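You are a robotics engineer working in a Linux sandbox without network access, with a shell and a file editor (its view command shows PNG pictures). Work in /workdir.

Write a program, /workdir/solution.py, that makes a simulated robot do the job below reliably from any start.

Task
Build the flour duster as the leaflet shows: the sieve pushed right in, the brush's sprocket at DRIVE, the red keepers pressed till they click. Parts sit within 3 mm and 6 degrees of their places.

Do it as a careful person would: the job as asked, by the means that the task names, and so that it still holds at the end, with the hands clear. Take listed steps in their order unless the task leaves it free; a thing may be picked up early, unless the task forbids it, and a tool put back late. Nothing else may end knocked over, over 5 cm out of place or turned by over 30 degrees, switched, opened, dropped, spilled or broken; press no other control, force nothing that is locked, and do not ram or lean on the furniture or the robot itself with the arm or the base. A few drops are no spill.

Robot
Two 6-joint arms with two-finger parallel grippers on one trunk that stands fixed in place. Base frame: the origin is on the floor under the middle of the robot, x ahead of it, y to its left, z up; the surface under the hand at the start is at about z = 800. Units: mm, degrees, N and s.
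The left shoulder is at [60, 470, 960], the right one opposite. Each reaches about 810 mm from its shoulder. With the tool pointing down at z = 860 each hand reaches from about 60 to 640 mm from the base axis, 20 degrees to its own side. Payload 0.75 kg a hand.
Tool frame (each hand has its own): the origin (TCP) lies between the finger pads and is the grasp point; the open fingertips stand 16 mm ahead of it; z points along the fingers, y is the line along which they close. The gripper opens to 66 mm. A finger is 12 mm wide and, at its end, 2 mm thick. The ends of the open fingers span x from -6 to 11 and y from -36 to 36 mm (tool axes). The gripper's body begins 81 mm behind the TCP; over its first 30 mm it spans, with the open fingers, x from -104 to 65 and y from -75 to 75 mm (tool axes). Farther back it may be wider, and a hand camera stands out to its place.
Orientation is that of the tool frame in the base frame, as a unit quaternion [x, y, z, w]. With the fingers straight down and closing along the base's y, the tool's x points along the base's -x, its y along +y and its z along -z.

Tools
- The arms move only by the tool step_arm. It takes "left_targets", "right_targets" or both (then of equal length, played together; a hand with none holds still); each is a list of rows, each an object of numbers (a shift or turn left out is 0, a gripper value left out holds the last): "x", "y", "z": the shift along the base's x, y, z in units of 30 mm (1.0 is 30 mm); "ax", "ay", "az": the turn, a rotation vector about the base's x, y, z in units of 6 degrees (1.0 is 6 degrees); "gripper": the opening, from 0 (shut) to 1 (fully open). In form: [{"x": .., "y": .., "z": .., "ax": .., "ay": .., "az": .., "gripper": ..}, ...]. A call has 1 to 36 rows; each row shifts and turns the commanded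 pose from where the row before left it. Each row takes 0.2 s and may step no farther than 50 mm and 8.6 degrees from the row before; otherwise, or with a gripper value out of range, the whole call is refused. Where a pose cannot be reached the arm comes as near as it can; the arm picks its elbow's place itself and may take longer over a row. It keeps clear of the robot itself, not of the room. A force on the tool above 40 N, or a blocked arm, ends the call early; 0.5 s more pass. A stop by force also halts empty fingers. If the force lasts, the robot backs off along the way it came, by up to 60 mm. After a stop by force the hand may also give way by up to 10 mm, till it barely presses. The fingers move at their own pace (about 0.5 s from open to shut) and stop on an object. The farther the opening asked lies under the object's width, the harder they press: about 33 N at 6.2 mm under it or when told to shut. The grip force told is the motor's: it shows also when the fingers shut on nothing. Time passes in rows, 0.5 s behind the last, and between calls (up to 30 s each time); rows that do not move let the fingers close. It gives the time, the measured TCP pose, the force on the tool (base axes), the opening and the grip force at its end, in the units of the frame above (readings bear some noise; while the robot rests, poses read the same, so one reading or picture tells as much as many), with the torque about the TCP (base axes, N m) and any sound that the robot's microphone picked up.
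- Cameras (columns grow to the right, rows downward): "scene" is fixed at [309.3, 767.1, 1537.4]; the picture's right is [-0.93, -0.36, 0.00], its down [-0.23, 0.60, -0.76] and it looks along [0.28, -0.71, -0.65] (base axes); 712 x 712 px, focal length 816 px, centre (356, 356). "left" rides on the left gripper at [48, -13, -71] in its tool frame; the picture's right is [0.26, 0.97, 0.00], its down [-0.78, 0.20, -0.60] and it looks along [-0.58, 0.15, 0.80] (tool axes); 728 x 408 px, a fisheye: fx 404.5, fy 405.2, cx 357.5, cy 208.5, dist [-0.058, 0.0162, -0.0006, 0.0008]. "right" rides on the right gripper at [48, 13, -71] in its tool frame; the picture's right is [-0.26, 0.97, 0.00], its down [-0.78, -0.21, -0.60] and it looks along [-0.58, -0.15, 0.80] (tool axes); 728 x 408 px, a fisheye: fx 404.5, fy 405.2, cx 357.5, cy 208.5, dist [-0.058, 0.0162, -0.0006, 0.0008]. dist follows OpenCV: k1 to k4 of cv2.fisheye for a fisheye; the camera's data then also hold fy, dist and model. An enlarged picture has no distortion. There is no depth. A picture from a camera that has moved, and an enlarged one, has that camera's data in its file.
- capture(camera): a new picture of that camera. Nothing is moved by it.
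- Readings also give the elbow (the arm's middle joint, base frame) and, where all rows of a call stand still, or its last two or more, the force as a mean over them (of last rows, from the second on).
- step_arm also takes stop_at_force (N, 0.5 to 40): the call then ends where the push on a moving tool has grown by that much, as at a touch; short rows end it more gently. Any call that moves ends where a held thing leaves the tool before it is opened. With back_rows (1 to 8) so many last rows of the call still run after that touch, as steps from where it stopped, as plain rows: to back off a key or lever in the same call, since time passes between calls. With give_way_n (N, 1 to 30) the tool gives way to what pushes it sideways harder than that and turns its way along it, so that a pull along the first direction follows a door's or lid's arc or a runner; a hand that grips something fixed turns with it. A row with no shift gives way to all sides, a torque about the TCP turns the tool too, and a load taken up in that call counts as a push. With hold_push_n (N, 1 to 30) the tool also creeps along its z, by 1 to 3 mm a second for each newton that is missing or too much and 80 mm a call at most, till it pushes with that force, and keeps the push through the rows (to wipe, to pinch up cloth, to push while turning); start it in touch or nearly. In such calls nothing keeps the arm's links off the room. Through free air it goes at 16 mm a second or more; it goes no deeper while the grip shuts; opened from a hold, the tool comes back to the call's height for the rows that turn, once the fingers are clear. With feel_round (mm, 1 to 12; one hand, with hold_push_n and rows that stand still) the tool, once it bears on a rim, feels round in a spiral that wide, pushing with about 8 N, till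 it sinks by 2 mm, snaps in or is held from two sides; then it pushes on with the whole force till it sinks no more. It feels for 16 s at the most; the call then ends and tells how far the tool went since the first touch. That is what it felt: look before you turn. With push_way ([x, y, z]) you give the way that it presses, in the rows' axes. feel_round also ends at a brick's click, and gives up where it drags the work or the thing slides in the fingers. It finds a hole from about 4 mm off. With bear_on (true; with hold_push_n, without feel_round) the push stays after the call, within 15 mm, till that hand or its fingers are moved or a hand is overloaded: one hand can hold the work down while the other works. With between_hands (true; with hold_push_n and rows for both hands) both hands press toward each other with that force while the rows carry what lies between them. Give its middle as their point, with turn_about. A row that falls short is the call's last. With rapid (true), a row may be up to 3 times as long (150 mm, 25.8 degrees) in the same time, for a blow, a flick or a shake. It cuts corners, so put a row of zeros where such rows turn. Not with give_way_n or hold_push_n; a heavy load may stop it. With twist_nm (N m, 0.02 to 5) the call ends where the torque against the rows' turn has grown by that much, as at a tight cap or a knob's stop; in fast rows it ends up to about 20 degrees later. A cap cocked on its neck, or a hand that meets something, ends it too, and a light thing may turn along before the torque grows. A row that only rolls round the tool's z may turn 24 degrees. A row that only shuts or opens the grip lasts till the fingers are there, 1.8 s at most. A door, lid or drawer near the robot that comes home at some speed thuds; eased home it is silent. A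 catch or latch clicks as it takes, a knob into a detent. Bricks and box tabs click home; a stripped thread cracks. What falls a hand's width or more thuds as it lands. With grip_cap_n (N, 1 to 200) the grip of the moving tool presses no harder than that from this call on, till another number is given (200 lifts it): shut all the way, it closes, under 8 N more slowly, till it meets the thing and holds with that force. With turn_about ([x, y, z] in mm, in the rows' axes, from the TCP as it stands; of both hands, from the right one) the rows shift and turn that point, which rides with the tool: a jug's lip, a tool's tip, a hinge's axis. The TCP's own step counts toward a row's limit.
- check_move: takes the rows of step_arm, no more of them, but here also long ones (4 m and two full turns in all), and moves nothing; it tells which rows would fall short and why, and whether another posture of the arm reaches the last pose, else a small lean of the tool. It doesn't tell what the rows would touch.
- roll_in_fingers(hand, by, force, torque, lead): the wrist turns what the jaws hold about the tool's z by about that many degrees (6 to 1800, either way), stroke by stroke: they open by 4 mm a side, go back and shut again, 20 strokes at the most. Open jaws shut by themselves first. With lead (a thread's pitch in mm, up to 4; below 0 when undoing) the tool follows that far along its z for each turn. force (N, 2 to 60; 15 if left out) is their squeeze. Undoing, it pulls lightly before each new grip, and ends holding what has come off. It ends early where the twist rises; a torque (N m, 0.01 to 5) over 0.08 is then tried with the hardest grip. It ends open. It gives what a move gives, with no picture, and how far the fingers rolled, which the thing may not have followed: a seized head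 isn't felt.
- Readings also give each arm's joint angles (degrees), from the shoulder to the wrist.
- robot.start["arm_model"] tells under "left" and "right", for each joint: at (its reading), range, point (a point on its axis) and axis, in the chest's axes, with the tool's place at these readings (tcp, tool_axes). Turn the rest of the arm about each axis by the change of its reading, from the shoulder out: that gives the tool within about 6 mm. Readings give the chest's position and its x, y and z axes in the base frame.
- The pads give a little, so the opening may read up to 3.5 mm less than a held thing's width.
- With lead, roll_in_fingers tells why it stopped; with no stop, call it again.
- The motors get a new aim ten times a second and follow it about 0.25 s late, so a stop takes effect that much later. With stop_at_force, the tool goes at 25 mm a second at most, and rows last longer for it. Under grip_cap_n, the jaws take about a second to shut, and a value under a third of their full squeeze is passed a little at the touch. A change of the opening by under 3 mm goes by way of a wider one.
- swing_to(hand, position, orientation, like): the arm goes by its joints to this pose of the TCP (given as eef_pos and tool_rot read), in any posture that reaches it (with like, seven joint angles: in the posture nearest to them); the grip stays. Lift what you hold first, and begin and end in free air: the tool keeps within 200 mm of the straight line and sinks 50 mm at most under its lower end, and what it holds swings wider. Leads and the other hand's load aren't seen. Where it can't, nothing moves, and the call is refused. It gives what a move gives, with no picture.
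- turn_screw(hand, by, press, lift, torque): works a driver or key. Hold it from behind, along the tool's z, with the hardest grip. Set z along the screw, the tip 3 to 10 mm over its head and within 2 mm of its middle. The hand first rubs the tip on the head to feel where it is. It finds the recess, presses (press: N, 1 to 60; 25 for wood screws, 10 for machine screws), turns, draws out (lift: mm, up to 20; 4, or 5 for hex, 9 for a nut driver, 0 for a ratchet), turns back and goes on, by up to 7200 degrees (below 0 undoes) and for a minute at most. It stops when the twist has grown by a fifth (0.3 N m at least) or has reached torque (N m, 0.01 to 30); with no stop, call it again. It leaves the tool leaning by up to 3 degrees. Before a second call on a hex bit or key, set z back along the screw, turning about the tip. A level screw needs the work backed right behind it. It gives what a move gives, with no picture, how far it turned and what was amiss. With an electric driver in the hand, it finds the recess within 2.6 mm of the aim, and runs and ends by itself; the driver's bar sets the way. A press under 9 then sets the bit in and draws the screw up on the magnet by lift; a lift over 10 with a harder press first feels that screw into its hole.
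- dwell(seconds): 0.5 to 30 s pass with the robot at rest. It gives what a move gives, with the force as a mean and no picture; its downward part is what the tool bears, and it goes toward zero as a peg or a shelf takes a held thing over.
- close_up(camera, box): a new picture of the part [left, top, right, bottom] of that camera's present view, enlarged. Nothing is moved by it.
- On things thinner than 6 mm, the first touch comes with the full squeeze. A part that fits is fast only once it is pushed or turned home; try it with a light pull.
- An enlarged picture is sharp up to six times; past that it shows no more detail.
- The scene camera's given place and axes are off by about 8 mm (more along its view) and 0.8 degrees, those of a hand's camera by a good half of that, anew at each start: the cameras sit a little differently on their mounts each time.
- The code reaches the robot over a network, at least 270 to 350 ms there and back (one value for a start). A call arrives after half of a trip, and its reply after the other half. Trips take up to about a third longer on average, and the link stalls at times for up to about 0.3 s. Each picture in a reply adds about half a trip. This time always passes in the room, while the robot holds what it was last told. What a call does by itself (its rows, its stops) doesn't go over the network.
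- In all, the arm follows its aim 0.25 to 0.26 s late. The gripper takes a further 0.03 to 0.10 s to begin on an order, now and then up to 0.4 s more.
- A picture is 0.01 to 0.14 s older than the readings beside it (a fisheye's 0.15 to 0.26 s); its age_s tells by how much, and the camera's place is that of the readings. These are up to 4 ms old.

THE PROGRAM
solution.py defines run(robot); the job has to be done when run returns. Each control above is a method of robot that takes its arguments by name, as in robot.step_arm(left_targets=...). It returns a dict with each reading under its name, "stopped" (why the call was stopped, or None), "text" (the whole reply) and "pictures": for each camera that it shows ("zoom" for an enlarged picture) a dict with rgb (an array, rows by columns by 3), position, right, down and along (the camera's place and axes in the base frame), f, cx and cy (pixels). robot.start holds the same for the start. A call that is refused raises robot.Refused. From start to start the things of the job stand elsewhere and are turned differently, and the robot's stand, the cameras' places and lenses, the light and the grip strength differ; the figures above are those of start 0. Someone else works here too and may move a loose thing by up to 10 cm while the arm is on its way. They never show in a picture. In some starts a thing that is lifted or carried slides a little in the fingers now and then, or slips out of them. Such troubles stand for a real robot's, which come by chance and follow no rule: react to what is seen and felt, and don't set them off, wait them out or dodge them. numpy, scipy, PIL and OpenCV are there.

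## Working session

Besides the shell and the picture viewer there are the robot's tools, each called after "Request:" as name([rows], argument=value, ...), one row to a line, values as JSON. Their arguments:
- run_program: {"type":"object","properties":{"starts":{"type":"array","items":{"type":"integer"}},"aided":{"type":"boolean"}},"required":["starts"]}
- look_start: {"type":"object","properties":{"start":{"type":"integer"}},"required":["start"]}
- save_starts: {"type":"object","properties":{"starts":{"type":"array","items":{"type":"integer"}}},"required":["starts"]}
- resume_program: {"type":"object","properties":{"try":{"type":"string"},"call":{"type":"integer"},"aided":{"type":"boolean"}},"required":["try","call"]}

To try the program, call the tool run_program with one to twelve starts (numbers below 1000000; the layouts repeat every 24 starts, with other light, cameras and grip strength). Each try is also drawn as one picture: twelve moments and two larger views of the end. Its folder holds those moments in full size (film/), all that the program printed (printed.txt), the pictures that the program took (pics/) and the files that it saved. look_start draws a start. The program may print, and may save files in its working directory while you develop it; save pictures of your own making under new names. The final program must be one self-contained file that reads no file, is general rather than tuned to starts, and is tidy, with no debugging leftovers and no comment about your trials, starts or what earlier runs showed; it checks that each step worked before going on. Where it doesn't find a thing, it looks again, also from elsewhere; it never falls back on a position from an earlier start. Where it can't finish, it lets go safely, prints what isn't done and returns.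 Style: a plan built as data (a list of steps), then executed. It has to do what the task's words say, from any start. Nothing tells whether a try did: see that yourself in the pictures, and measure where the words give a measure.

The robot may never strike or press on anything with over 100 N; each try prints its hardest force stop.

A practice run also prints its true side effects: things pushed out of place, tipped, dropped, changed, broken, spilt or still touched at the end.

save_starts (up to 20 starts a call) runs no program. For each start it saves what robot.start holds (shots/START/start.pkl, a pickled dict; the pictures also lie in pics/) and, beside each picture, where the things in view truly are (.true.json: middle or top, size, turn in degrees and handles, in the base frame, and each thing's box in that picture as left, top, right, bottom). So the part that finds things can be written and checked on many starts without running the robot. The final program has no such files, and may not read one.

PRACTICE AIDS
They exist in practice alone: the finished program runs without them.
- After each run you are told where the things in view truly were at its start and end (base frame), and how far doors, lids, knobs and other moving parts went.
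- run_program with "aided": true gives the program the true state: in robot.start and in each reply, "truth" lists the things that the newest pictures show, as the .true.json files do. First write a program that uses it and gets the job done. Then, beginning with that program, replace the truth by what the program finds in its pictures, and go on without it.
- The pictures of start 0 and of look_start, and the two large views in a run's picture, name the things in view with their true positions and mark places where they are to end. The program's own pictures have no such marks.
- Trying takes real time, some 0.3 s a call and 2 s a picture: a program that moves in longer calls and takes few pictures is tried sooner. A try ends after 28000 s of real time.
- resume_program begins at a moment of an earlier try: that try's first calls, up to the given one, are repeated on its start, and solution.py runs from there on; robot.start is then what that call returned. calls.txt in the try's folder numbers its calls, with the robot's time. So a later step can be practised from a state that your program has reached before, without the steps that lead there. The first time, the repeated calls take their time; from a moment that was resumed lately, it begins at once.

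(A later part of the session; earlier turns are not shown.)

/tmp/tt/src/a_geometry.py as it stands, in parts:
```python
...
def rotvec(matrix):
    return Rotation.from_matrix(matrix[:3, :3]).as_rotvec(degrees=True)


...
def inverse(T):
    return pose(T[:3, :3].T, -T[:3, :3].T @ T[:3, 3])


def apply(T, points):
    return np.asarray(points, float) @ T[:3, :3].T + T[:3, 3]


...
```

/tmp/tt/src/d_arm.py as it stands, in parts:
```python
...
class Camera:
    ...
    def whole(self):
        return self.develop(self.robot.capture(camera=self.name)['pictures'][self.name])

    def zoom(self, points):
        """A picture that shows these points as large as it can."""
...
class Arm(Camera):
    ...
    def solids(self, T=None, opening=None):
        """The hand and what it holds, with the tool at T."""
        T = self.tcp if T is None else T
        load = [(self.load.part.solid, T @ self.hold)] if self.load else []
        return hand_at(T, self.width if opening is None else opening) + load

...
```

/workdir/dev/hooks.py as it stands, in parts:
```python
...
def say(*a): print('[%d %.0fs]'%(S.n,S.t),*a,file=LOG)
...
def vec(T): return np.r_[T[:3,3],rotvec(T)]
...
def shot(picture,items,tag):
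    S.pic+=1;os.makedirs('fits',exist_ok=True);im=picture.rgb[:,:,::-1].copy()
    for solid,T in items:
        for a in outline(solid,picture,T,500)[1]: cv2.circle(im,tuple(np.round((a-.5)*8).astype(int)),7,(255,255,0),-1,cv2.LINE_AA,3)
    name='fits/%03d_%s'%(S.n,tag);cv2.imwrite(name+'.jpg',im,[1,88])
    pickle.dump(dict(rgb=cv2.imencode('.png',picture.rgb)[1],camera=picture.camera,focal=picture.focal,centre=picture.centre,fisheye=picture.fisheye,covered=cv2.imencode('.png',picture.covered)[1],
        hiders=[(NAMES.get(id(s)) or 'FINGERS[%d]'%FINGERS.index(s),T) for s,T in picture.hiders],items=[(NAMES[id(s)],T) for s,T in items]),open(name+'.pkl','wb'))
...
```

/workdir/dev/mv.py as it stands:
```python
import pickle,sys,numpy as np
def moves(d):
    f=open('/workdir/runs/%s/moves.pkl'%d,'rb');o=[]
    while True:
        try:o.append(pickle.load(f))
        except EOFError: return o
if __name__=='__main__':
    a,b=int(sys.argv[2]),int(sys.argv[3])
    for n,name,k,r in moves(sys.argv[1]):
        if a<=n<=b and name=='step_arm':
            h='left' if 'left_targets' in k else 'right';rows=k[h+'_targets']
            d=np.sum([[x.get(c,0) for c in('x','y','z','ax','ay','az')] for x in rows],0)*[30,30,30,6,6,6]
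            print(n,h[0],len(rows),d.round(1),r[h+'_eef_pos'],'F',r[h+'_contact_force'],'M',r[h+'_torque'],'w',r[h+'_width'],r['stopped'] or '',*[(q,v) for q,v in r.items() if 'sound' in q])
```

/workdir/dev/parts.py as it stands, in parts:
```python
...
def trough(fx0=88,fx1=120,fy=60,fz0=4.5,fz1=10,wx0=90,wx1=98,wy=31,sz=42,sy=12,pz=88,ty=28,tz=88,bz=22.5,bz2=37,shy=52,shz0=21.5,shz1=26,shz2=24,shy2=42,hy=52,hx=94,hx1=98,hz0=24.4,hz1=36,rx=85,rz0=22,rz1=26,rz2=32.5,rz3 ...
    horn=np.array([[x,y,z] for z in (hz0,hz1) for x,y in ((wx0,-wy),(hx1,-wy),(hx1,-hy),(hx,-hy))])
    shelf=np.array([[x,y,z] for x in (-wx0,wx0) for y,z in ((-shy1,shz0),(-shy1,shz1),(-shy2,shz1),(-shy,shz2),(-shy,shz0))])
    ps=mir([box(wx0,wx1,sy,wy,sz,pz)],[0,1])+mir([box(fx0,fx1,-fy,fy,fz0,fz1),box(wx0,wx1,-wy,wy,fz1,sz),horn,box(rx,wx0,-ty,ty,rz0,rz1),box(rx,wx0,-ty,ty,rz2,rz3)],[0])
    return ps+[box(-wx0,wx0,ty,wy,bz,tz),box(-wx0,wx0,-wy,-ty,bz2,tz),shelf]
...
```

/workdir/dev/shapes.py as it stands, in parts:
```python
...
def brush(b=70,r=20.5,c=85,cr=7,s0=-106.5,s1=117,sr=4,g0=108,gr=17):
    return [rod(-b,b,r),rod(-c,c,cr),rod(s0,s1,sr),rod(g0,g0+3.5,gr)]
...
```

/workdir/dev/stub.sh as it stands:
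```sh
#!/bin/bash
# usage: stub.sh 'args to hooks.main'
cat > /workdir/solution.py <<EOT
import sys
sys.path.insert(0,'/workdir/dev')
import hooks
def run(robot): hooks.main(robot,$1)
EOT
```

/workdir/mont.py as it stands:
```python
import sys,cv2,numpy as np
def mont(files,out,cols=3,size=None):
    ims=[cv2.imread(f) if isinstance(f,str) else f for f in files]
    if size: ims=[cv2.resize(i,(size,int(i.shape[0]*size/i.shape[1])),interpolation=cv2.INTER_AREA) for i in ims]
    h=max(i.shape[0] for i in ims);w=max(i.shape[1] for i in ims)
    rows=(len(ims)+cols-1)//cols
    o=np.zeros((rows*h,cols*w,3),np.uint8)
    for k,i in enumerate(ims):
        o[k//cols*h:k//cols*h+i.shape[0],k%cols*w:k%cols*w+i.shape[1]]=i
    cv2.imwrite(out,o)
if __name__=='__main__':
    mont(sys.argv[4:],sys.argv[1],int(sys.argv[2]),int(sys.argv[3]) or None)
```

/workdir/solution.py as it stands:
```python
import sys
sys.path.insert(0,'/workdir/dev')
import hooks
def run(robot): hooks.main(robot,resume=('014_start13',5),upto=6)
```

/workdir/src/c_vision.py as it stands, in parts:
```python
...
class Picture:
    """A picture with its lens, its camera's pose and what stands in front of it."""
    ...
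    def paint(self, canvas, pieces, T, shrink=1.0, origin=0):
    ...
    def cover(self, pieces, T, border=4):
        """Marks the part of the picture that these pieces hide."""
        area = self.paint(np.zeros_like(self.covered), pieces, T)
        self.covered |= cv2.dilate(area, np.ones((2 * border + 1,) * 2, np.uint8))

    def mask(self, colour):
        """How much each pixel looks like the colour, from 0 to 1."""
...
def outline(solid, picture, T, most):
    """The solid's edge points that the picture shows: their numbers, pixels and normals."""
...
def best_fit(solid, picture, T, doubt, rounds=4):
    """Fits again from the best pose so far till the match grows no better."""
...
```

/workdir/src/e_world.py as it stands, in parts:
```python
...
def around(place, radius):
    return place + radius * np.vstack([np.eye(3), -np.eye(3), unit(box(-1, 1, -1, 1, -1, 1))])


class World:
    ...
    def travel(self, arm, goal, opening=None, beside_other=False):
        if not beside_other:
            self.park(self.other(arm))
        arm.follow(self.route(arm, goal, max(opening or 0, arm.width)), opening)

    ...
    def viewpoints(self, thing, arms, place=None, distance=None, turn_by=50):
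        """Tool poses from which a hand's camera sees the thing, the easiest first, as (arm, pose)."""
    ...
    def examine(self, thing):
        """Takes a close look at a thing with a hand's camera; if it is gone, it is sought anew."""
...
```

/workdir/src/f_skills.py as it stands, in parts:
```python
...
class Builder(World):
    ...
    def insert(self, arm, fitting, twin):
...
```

```bash
cd /workdir; cat runs/015_start13/trace.txt; python dev/mv.py 015_start13 155 185; ls runs/015_start13/fits
```

```text
[126 0s] == step 5 push the sieve in
[129 266s] spot sieve left 1.71 (706.3 380.3 17.0 y95.9 t0.4) err [-1.6  0.3 -0.1] y-0 tilt 0 0.9s
[129 266s] move_aside 0.5s
[129 266s] take sieve left w32 pad [  0. -28.   9.] tilt 37 q [-10.  53.  56.  17.  36. -27.]
[131 270s] refine sieve left 1.39 (706.2 380.1 17.4 y96.3 t0.5) err [-1.7  0.1  0.4] y0 tilt 0 0.3s
[138 280s]   settle 6 [-0.  -0.9  0.6  0.1 -0.   0.1] (0.8, 3)
[142 285s]   settle 3 [ 2.2 -0.1  1.  -0.   0.2  0.1] (0.8, 1.0, 3)
[143 287s]   took w 31.5
[144 288s] set_down sieve (335.3 420.2 -0.5 y-60.0 t0.0) q [ -0.  23. 118. -19.  73. 161.]
[146 295s] hold sieve 0.48 w31.5 moved [-5.4  1.8  3.4  0.6 -0.1 -0.7] err [-1.  -0.6  0.3] y-0 tilt 5
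[147 298s]   settle 1 [ 0.1  1.2 -0.5  0.   0.2  0. ] (2, 3, 3)
[153 309s] spot sieve left 1.87 (334.0 421.8 0.7 y-59.1 t0.7) err [-0.9 -0.2  0.7] y-0 tilt 0 0.9s
[153 309s] take sieve left w32 pad [  0. -38.   9.] tilt 1 q [-15.   2. 140.   0.  39. -46.]
[155 313s] refine sieve left 1.95 (335.1 422.5 -1.2 y-59.5 t0.4) err [ 0.1  0.5 -1.2] y-1 tilt 0 0.2s
[158 317s]   settle 2 [-0.2  0.2 -2.7 -0.1 -0.2  0.2] (0.8, 3)
[162 323s]   settle 3 [0.9 0.2 0.7 0.2 0.2 0.1] (0.8, 1.0, 3)
[163 324s]   took w 31.5
[164 326s] insert sieve q [-51.  33.  84.   0.  63.   4.]
[167 333s]   settle 2 [-0.8 -0.1 -1.9  0.  -0.2  0. ] (2, 3, 3)
[168 333s] hold sieve 0.50 w31.5 moved [-2.2  0.3  3.9 -0.1  1.  -0.6] err [-0.  -3.7 -5.1] y-1 tilt 1
[168 333s] line_up trough moved [ 0.3 -3.1 -2.9 -0.1 -0.   0.7] err [-8.5 -3.7 -3. ] y0 tilt 0
[169 335s]   settle 1 [-0.5 -0.4 -0.5  0.1 -0.1 -0.3] (1.5, 3, 3)
[176 344s]   settle 6 [ 1.1 -2.3  0.7 -0.2 -0.1 -0.1] (0.4, 1.2)
[177 347s]   push lag [-1.3 -3.1  1. ] F [-1.8, 11.9, 1.5] w 31.6
[178 350s]   push lag [-3.  -3.1  0.1] F [-4.5, 12.0, 3.3] w 31.6
[181 355s] == step 6 seat the bearing opposite DRIVE
[181 355s] cpu 7
156 l 3 [  0.8   1.5 -20.1  -0.9  -1.3  -0. ] [304.9, 404.3, 836.9] F [-0.5, -0.8, 5.2] M [0.1, 0.21, -0.08] w 47.7 
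157 l 2 [ 0.9 -1.2  0.  -0.4 -0.3 -0.1] [305.9, 404.0, 836.3] F [1.2, 0.8, 3.0] M [0.11, 0.23, -0.07] w 47.7 
158 l 2 [ 0.7 -1.1  0.  -0.3 -0.2 -0.3] [305.7, 402.8, 835.8] F [0.2, -0.5, 3.0] M [0.1, 0.16, -0.06] w 47.7 
159 l 4 [ -1.8   0.9 -19.9   0.6   0.4  -0.2] [304.6, 403.4, 816.6] F [0.7, 0.4, 3.6] M [0.09, 0.21, -0.04] w 47.7 
160 l 2 [ 6.7 -1.6  8.1 -0.2 -1.7 -0.2] [305.1, 403.3, 818.0] F [-0.3, 0.8, -6.8] M [-0.13, -0.19, 0.09] w 47.7 
161 l 2 [ 1.9 -0.4  0.1 -0.1 -0.5  0. ] [306.8, 402.6, 818.9] F [-0.6, 0.8, -3.4] M [-0.02, 0.21, 0.07] w 47.7 
162 l 2 [-1.9  1.3 -0.1  0.4  0.6  0.2] [306.7, 403.3, 819.2] F [1.1, 0.3, -5.3] M [-0.09, -0.17, 0.07] w 47.7 
163 l 1 [0 0 0 0 0 0] [306.8, 403.0, 819.4] F [1.7, -1.4, 0.3] M [0.12, 0.24, -0.04] w 31.5 
164 l 3 [ 1.4 -0.9 23.3 -0.2 -0.3 -0.1] [306.5, 402.8, 839.6] F [1.7, -0.1, -8.7] M [-0.01, -0.15, -0.03] w 31.5 
165 l 19 [   2.  -237.3    3.5    0.4    0.7  -85.9] [314.3, 164.9, 849.1] F [0.9, -0.7, 2.6] M [0.18, 0.21, 0.02] w 31.5 
166 l 2 [ 0.  -2.3  9.  -0.4 -1.5 -0. ] [313.1, 164.6, 848.8] F [3.6, -3.6, -4.8] M [-0.08, 0.04, 0.04] w 31.5 
167 l 2 [ 0.3 -1.   4.3 -0.2 -0.7 -0. ] [313.1, 164.3, 851.2] F [5.7, -7.5, -5.1] M [0.12, 0.21, 0.05] w 31.5 
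169 l 2 [-5.2  2.7  2.4 -1.1 -0.4 -0. ] [308.7, 167.6, 853.8] F [5.1, -7.2, -4.7] M [0.22, 0.11, -0.05] w 31.5 
170 l 5 [  9.  -13.5 -11.4   0.8   0.8   0.3] [317.8, 157.7, 849.7] F [-5.8, 10.1, 1.2] M [-0.3, -0.04, -0.1] w 31.5 
171 l 2 [ 0.3 -3.9  0.1 -0.4 -0.3  0.5] [319.1, 154.9, 849.7] F [-3.6, 7.5, -0.8] M [0.2, 0.19, 0.04] w 31.5 
172 l 2 [-1.3 -0.6  0.  -0.2  0.3 -1.3] [319.6, 154.6, 849.6] F [-2.1, 6.9, 1.4] M [0.21, 0.09, 0.1] w 31.5 
173 l 2 [-1.6 -0.5  0.  -0.2  0.4 -1. ] [319.8, 154.6, 849.7] F [-0.6, 5.4, -0.8] M [0.25, -0.11, 0.19] w 31.5 
174 l 2 [-1.7 -0.5  0.  -0.1  0.4 -0.9] [319.9, 154.6, 850.1] F [-2.0, 6.8, -0.6] M [0.11, -0.24, 0.32] w 31.5 
175 l 2 [-1.9 -0.1  0.  -0.   0.5 -0.7] [320.3, 155.1, 850.6] F [-1.3, 7.3, 0.1] M [0.08, -0.53, 0.34] w 31.6 
176 l 2 [-0.6 -2.9  7.4 -0.3 -2.  -0. ] [320.5, 154.4, 850.5] F [6.0, -0.2, -4.3] M [0.14, 0.2, 0.34] w 31.6 
177 l 7 [ 12.6 -18.   -8.4   0.9   0.8  -0. ] [334.5, 139.5, 848.8] F [-1.8, 11.9, 1.5] M [-0.24, -0.03, 0.21] w 31.6 
178 l 15 [ 28.6 -42.2  -0.6  -0.2   0.2   0. ] [365.6, 97.8, 849.6] F [-4.5, 12.0, 3.3] M [-0.08, -0.16, 0.07] w 31.6 
179 l 2 [ 3.   3.1 -0.1 -0.2 -0.2 -1.1] [366.0, 97.3, 849.6] F [2.9, 2.6, 7.7] M [0.31, 0.18, 0.27] w 31.6 
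180 l 1 [0 0 0 0 0 0] [363.8, 95.0, 849.0] F [-1.7, 6.5, 1.9] M [0.05, -0.15, -0.03] w 37.2 
181 l 6 [ 2.9  0.8 61.8 -1.  -1.   0.1] [356.1, 88.4, 895.3] F [1.3, -1.7, -5.1] M [-0.19, -0.15, 0.03] w 36.5 
129_spot_sieve.jpg
129_spot_sieve.pkl
131_refine_sieve.jpg
131_refine_sieve.pkl
146_hold_sieve.jpg
146_hold_sieve.pkl
153_spot_sieve.jpg
153_spot_sieve.pkl
155_refine_sieve.jpg
155_refine_sieve.pkl
168_hold_sieve.jpg
168_hold_sieve.pkl
168_lineup.jpg
168_lineup.pkl
```

View /workdir/runs/015_start13/film.png

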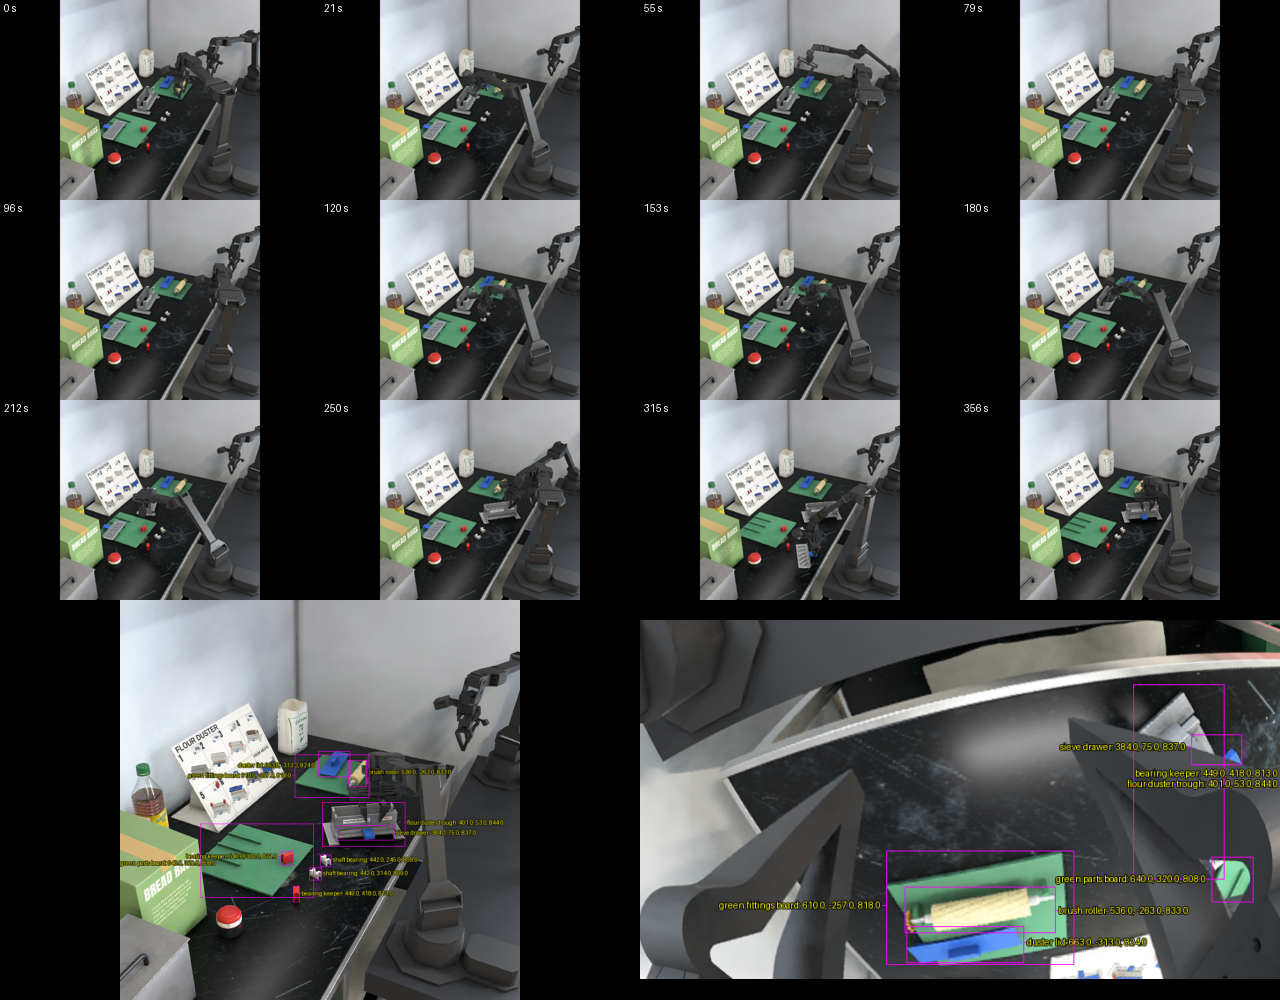

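```bash
cd /workdir; python mont.py /tmp/m.png 2 728 runs/015_start13/fits/168_hold_sieve.jpg runs/015_start13/fits/168_lineup.jpg; python - <<'EOF'
import sys; sys.path.insert(0,'/workdir/dev')
from mv import moves
for n,name,k,r in moves('015_start13'):
    if name!='step_arm' and r.get('truth'):
        print(n,[(t['name'][-8:],t['centre'],t['yaw'],t.get('tilt')) for t in r['truth'] if 'trough' in t['name'] or 'drawer' in t['name']])
for n,name,k,r in moves('015_start13')[-2:]:
    print(r['text'][:1500]); print([ (t['name'][-8:],t['centre'],t['yaw'],t.get('tilt')) for t in r['truth']])
EOF
```

```text
129 [('r trough', [401.0, 53.0, 844.0], -145.0, 0), ('e drawer', [708.0, 380.0, 824.0], 96.0, 0)]
131 [('r trough', [401.0, 53.0, 844.0], -145.0, 0), ('e drawer', [708.0, 380.0, 824.0], 96.0, 0)]
146 [('r trough', [401.0, 53.0, 844.0], -145.0, 0), ('e drawer', [335.0, 416.0, 849.0], -60.0, 5)]
153 [('r trough', [401.0, 53.0, 844.0], -145.0, 0), ('e drawer', [335.0, 422.0, 807.0], -59.0, 0)]
155 [('r trough', [401.0, 53.0, 844.0], -145.0, 0), ('e drawer', [335.0, 422.0, 807.0], -59.0, 0)]
168 [('r trough', [401.0, 53.0, 844.0], -145.0, 0), ('e drawer', [334.0, 140.0, 838.0], -144.0, 1)]
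time_s: 353.3
left_eef_pos: [363.8, 95.0, 849.0]
left_tool_rot: [0.504, 0.864, -0.017, 0.015]
left_contact_force: [-1.7, 6.5, 1.9]
left_mean force: [-0.66, 5.67, 3.1]
left_torque: [0.05, -0.15, -0.03]
left_width: 37.2
left_grasp_force: 0.7
left_joint angles: [50.5, 31.5, 0.0, 85.4, 1.4, 60.9, -10.7]
left_elbow: [190.6, 308.3, 1186.9]
right_eef_pos: [168.6, -199.5, 1060.0]
right_tool_rot: [-0.011, 1.0, 0.007, 0.013]
right_contact_force: [0.2, -0.1, -0.4]
right_mean force: [-0.13, 0.27, -0.19]
right_torque: [0.03, -0.01, -0.02]
right_width: 66.2
right_grasp_force: 0.1
right_joint angles: [68.8, -13.7, 0.0, 104.8, -1.0, 87.6, 67.5]
right_elbow: [53.4, -479.7, 1264.5]
left joints allow a turn about the tool's z of: [160.0, -180.0]
chest position: [-0.1, 0.1, 960.0]
chest axes: [[1.0, 0.0, 0.0], [0.0, 1.0, -0.0001], [0.0, 0.0001, 1.0]]
[('r trough', [401.0, 53.0, 844.0], -145.0, 0), ('e drawer', [386.0, 72.0, 837.0], -144.0, 0), (' bearing', [442.0, 245.0, 809.0], -121.0, 0), (' bearing', [442.0, 314.0, 809.0], 75.0, 0), ('h roller', [536.0, -263.0, 833.0], -89.0, 11), ('ster lid', [663.0, -313.0, 824.0], -83.0, 0), ('g keeper', [449.0, 418.0, 813.0], -151.0, 0), ('g keeper', [540.0, 300.0, 821.0], -33.0, 0), ('ts board', [640.0, 320.0, 808.0], -90.0, 0), ('gs board', [610.0, -257.0, 818.0], -89.0, 0)]
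time_s: 355.4
left_eef_pos: [356.1, 88.4, 895.3]
left_tool_rot: [0.513, 0.858, -0.02, 0.011]
left_contact_force: [1.3, -1.7, -5.1]
left_torque: [-0.19, -0.15, 0.03]
left_width: 36.5
left_grasp_force: 0.1
left_joint angles: [51.5, 28.0, 0.0, 81.8, 1.8, 68.1, -10.9]
left_elbow: [179.3, 317.3, 1196.0]
right_eef_pos: [168.6, -199.5, 1060.0]
right_tool_rot: [-0.01, 1.0, 0.007, 0.013]
right_contact_force: [-0.3, 0.7, 0.0]
right_torque: [-0.02, -0.02, 0.0]
right_width: 66.2
right_grasp_force: 0.1
right_joint angles: [68.8, -13.7, 0.0, 104.8, -1.0, 87.6, 67.6]
right_elbow: [53.4, -479.7, 1264.5]
left joints allow a turn about the tool's z of: [160.0, -180.0]
chest position: [-0.1, -0.0, 960.0]
chest axes: [[1.0, 0.0, 0.0], [0.0, 1.0, 0.0], [0.0, 0.0, 1.0]]
[('r trough', [401.0, 53.0, 844.0], -145.0, 0), ('e drawer', [384.0, 75.0, 837.0], -143.0, 0), (' bearing', [442.0, 245.0, 809.0], -121.0, 0), (' bearing', [442.0, 314.0, 809.0], 75.0, 0), ('h roller', [536.0, -263.0, 833.0], -89.0, 11), ('ster lid', [663.0, -313.0, 824.0], -83.0, 0), ('g keeper', [449.0, 418.0, 813.0], -151.0, 0), ('g keeper', [540.0, 300.0, 821.0], -33.0, 0), ('ts board', [640.0, 320.0, 808.0], -90.0, 0), ('gs board', [610.0, -257.0, 818.0], -89.0, 0)]
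```

View /tmp/m.png

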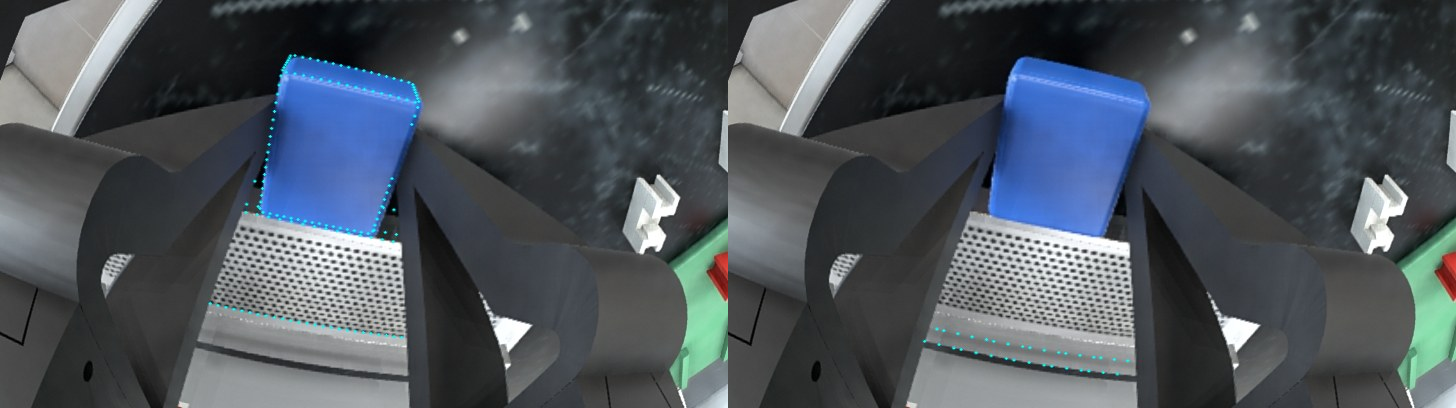

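```bash
cd /workdir; cat > dev/x1.py <<'EOF'
from hooks import *
def views(job,names=('sieve',),arm=None):
    job.examine(job.trough)
    arm=arm or job.left
    for k,(local,dist,tb) in enumerate([((0,-30,35),200,50),((-80,-30,35),150,50),((80,-30,35),150,75)]):
        place=apply(job.trough.pose,local)
        _,T=next(job.viewpoints(job.trough,[arm],place,dist,tb))
        job.travel(arm,T)
        p=arm.whole()
        p.hiders=[]
        for s,F in arm.solids()[:2]: p.cover(s.pieces[:1],F)
        Tt,e=best_fit(TROUGH.solid,p,job.trough.pose,(3,3,1,1))
        items=[(TROUGH.solid,Tt)];p.hiders=items[:]
        for t in job.things:
            if t.name in names and t.seat is not None:
                Ts,e2=best_fit(t.part.solid,p,Tt@t.seat,(3,3,2,2));items.append((t.part.solid,Ts))
                say('view',k,t.name,'%.2f %.2f'%(e,e2),vec(inverse(Tt)@Ts))
        shot(p,items,'view')
        p=arm.zoom(around(place,45));shot(p,[],'zoom')
EOF
dev/stub.sh "resume=('015_start13',6),upto=6,extra=__import__('x1').views"; tail -2 runs/015_start13/calls.txt
```

```text
180 353.3 s step_arm
181 355.4 s step_arm
```

Request:
resume_program(try="015_start13", call=181, aided=true)

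```text
start 13: the program ran to its end; ended at 353 s after 7 calls; force stops 0; side effects: none; picture: runs/016_start13/film.png
truly, at the start (base frame, mm): flour duster trough middle [666.0, 27.0, 844.0], turned -81.0 degrees; sieve drawer middle [708.0, 380.0, 824.0], turned 96.0 degrees; shaft bearing middle [484.0, 145.0, 809.0], turned -90.0 degrees; shaft bearing middle [486.0, 76.0, 809.0], turned 60.0 degrees; brush roller middle [536.0, -263.0, 833.0], turned -89.0 degrees; duster lid middle [663.0, -313.0, 824.0], turned -83.0 degrees; bearing keeper middle [449.0, 418.0, 813.0], turned -151.0 degrees; bearing keeper middle [540.0, 300.0, 821.0], turned -33.0 degrees; green parts board middle [640.0, 320.0, 808.0], turned -90.0 degrees
truly, at the end (base frame, mm): flour duster trough middle [401.0, 53.0, 844.0], turned -145.0 degrees; sieve drawer middle [713.0, 397.0, 822.0], turned 89.0 degrees; shaft bearing middle [442.0, 245.0, 809.0], turned -121.0 degrees; shaft bearing middle [442.0, 314.0, 809.0], turned 75.0 degrees; brush roller middle [536.0, -263.0, 833.0], turned -89.0 degrees; duster lid middle [663.0, -313.0, 824.0], turned -83.0 degrees; bearing keeper middle [449.0, 418.0, 813.0], turned -151.0 degrees; bearing keeper middle [540.0, 300.0, 821.0], turned -33.0 degrees; green parts board middle [640.0, 320.0, 808.0], turned -90.0 degrees
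truly, parts that move: dial turns from 0 (shut) to 355 (open) degrees: 0 at the start, 0 to 0 on the way, 0 at the end
Traceback (most recent call last):
  File "/workdir/dev/hooks.py", line 110, in main
    if extra: extra(job)
              ~~~~~^^^^^
  File "/workdir/dev/x1.py", line 7, in views
    _,T=next(job.viewpoints(job.trough,[arm],place,dist,tb))
        ~~~~^^^^^^^^^^^^^^^^^^^^^^^^^^^^^^^^^^^^^^^^^^^^^^^^
StopIteration
```

```bash
cd /workdir; grep -n "brush" runs/014_start10/trace.txt | head -20; ls runs/014_start10/fits | grep brush | head; python - <<'EOF'
import pickle,cv2,numpy as np,glob
fs=sorted(glob.glob('/workdir/runs/014_start10/fits/*brush.pkl'))[:3]
print(fs)
import os
print(sorted(os.listdir('/workdir/runs/014_start10/pics'))[:80:2])
EOF
```

```text
29:[32 88s] spot brush scene 0.77 (520.3 -211.3 41.7 y-81.6 t1.2) err [ 6.  14.7  8.5] y0 tilt 11 1.4s
30:[33 88s] spot brush scene 0.65 (213.7 166.9 24.0 y89.9 t2.4) err [-301.3  402.9   -8.8] y172 tilt 11 1.3s
35:[43 121s] spot brush right 0.90 (521.9 -223.6 33.1 y-81.9 t0.2) err [7.6 2.5 0.1] y0 tilt 11 1.6s
36:[46 126s] spot brush right 1.15 (521.1 -223.0 34.8 y-81.6 t0.8) err [6.9 3.  1.8] y0 tilt 11 1.2s
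37:[52 138s] spot brush left 0.58 (223.1 161.7 21.8 y-89.2 t0.5) err [-291.8  387.7  -11.2] y-7 tilt 11 1.3s
38:[53 138s] spot brush left 0.44 (524.3 -197.5 20.0 y105.0 t0.0) err [  8.   38.3 -13. ] y-173 tilt 11 0.4s
39:[56 144s] spot brush left 0.75 (219.1 400.4 24.1 y-89.4 t2.4) err [-295.9  626.4   -9.1] y-7 tilt 11 1.1s
40:[57 144s] spot brush left 0.68 (221.4 145.2 18.0 y90.3 t3.6) err [-293.6  381.1  -14.7] y172 tilt 11 1.4s
41:[61 153s] spot brush right 0.62 (224.0 -91.9 34.8 y-88.7 t1.5) err [-290.8  134.1    1.7] y-7 tilt 11 1.3s
42:[62 153s] spot brush right 0.59 (222.8 -314.3 25.0 y90.1 t0.9) err [-292.2  -78.3   -8. ] y172 tilt 11 1.1s
43:[63 153s] spot brush right 1.03 (520.6 -223.2 34.4 y98.0 t0.5) err [ 5.  12.8  1.5] y180 tilt 11 0.9s
44:[70 170s] spot brush right 0.79 (522.5 -224.2 33.8 y-81.8 t0.1) err [8.2 1.8 0.8] y0 tilt 11 1.3s
45:[70 170s] PRINT find the parts: the brush is nowhere to be seen
46:[76 178s] spot brush scene 0.75 (520.4 -211.7 41.5 y-81.6 t1.2) err [ 6.1 14.4  8.4] y0 tilt 11 1.3s
47:[77 178s] spot brush scene 0.66 (222.9 166.5 20.7 y-89.4 t1.5) err [-292.   392.5  -12.2] y-7 tilt 11 1.3s
48:[83 191s] spot brush right 0.80 (522.0 -223.3 33.2 y-81.8 t0.3) err [7.7 2.8 0.2] y0 tilt 11 1.4s
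49:[86 195s] spot brush right 1.14 (521.4 -222.9 34.4 y-81.4 t1.0) err [7.1 3.2 1.3] y1 tilt 11 1.2s
50:[92 207s] spot brush left 0.56 (222.0 166.1 10.8 y-90.1 t6.5) err [-293.   392.2  -22.8] y-8 tilt 11 1.1s
51:[93 207s] spot brush left 0.49 (525.6 -202.7 20.0 y-75.0 t0.0) err [ 11.9  23.4 -13. ] y7 tilt 11 0.4s
52:[96 214s] spot brush left 0.76 (219.1 400.4 20.3 y-89.4 t1.8) err [-295.9  626.4  -12.9] y-7 tilt 11 1.2s
032_spot_brush.jpg
032_spot_brush.pkl
033_spot_brush.jpg
033_spot_brush.pkl
043_spot_brush.jpg
043_spot_brush.pkl
046_spot_brush.jpg
046_spot_brush.pkl
052_spot_brush.jpg
052_spot_brush.pkl
['/workdir/runs/014_start10/fits/032_spot_brush.pkl', '/workdir/runs/014_start10/fits/033_spot_brush.pkl', '/workdir/runs/014_start10/fits/043_spot_brush.pkl']
['000_left.json', '000_right.json', '000_scene.json', '002_left.json', '005_right.json', '009_scene.json', '010_zoom.json', '011_zoom.json', '014_left.json', '017_zoom.json', '020_zoom.json', '023_zoom.json', '027_right.json', '030_zoom.json', '033_zoom.json', '036_zoom.json', '039_scene.json', '040_scene.json', '041_zoom.json', '042_zoom.json', '043_zoom.json', '044_zoom.json', '046_zoom.json', '047_zoom.json', '048_zoom.json', '050_zoom.json', '053_left.json', '056_right.json', '057_zoom.json', '060_right.json', '061_zoom.json', '065_left.json', '067_left.json', '068_zoom.json', '069_zoom.json', '072_left.json', '073_zoom.json', '074_zoom.json', '078_right.json', '079_zoom.json']
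```

```bash
cd /workdir; cat > dev/fp.py <<'EOF'
"""load a saved fit picture"""
import sys,pickle; sys.path.insert(0,'/workdir/src')
from f_skills import *
np.set_printoptions(precision=2,suppress=True,linewidth=200)
def load(f):
    d=pickle.load(open(f,'rb'))
    p=Picture(dict(rgb=cv2.imdecode(d['rgb'],1),f=d['focal'][0],fy=d['focal'][1],cx=d['centre'][0],cy=d['centre'][1],dist=d['fisheye'],model='fisheye' if d['fisheye'] is not None else None),d['camera'])
    p.covered=cv2.imdecode(d['covered'],0);p.hiders=[(eval(n),T) for n,T in d['hiders']]
    return p,[(eval(n),T) for n,T in d['items']]
def draw(p,items,z=1):
    im=cv2.resize(p.rgb[:,:,::-1],None,fx=z,fy=z,interpolation=cv2.INTER_CUBIC).copy()
    for k,(solid,T) in enumerate(items):
        for a in outline(solid,p,T,700)[1]: cv2.circle(im,tuple(np.round((a*z-.5)*8).astype(int)),7,[(255,255,0),(0,0,255),(0,255,0)][k%3],-1,cv2.LINE_AA,3)
    return im
def vec(T): return np.r_[T[:3,3],rotvec(T)]
EOF
cat > /tmp/a.py <<'EOF'
sys=__import__('sys');sys.path.insert(0,'/workdir/dev')
from fp import *
ims=[]
for n in ('032','043','046'):
    p,it=load('/workdir/runs/014_start10/fits/%s_spot_brush.pkl'%n)
    a=p.paint(np.zeros(p.rgb.shape[:2],np.uint8),BRUSH.coloured,it[0][1])
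    px=p.rgb[a>0];print(n,np.percentile(px,[10,25,50,75,90],axis=0).tolist(),np.percentile(px[:,0].astype(int)-px[:,2],[10,25,50,75,90]))
    ims.append(cv2.resize(np.vstack([p.rgb[:,:,::-1],np.dstack([p.mask('tan')*255]*3).astype(np.uint8)]),(400,800)))
cv2.imwrite('/tmp/m.png',np.hstack(ims[:2]))
EOF
python /tmp/a.py
```

```text
032 [[210.0, 195.0, 135.0], [254.0, 244.0, 189.0], [255.0, 255.0, 231.0], [255.0, 255.0, 243.0], [255.0, 255.0, 248.0]] [ 6. 11. 22. 47. 88.]
043 [[227.0, 211.0, 156.0], [253.0, 239.0, 180.0], [255.0, 254.0, 229.0], [255.0, 255.0, 249.0], [255.0, 255.0, 255.0]] [ 0.  5. 24. 65. 76.]
046 [[57.0, 56.0, 56.0], [73.0, 69.0, 68.0], [242.0, 226.0, 172.0], [252.0, 252.0, 232.0], [253.0, 252.0, 245.0]] [ 1.  4. 13. 52. 70.]
```

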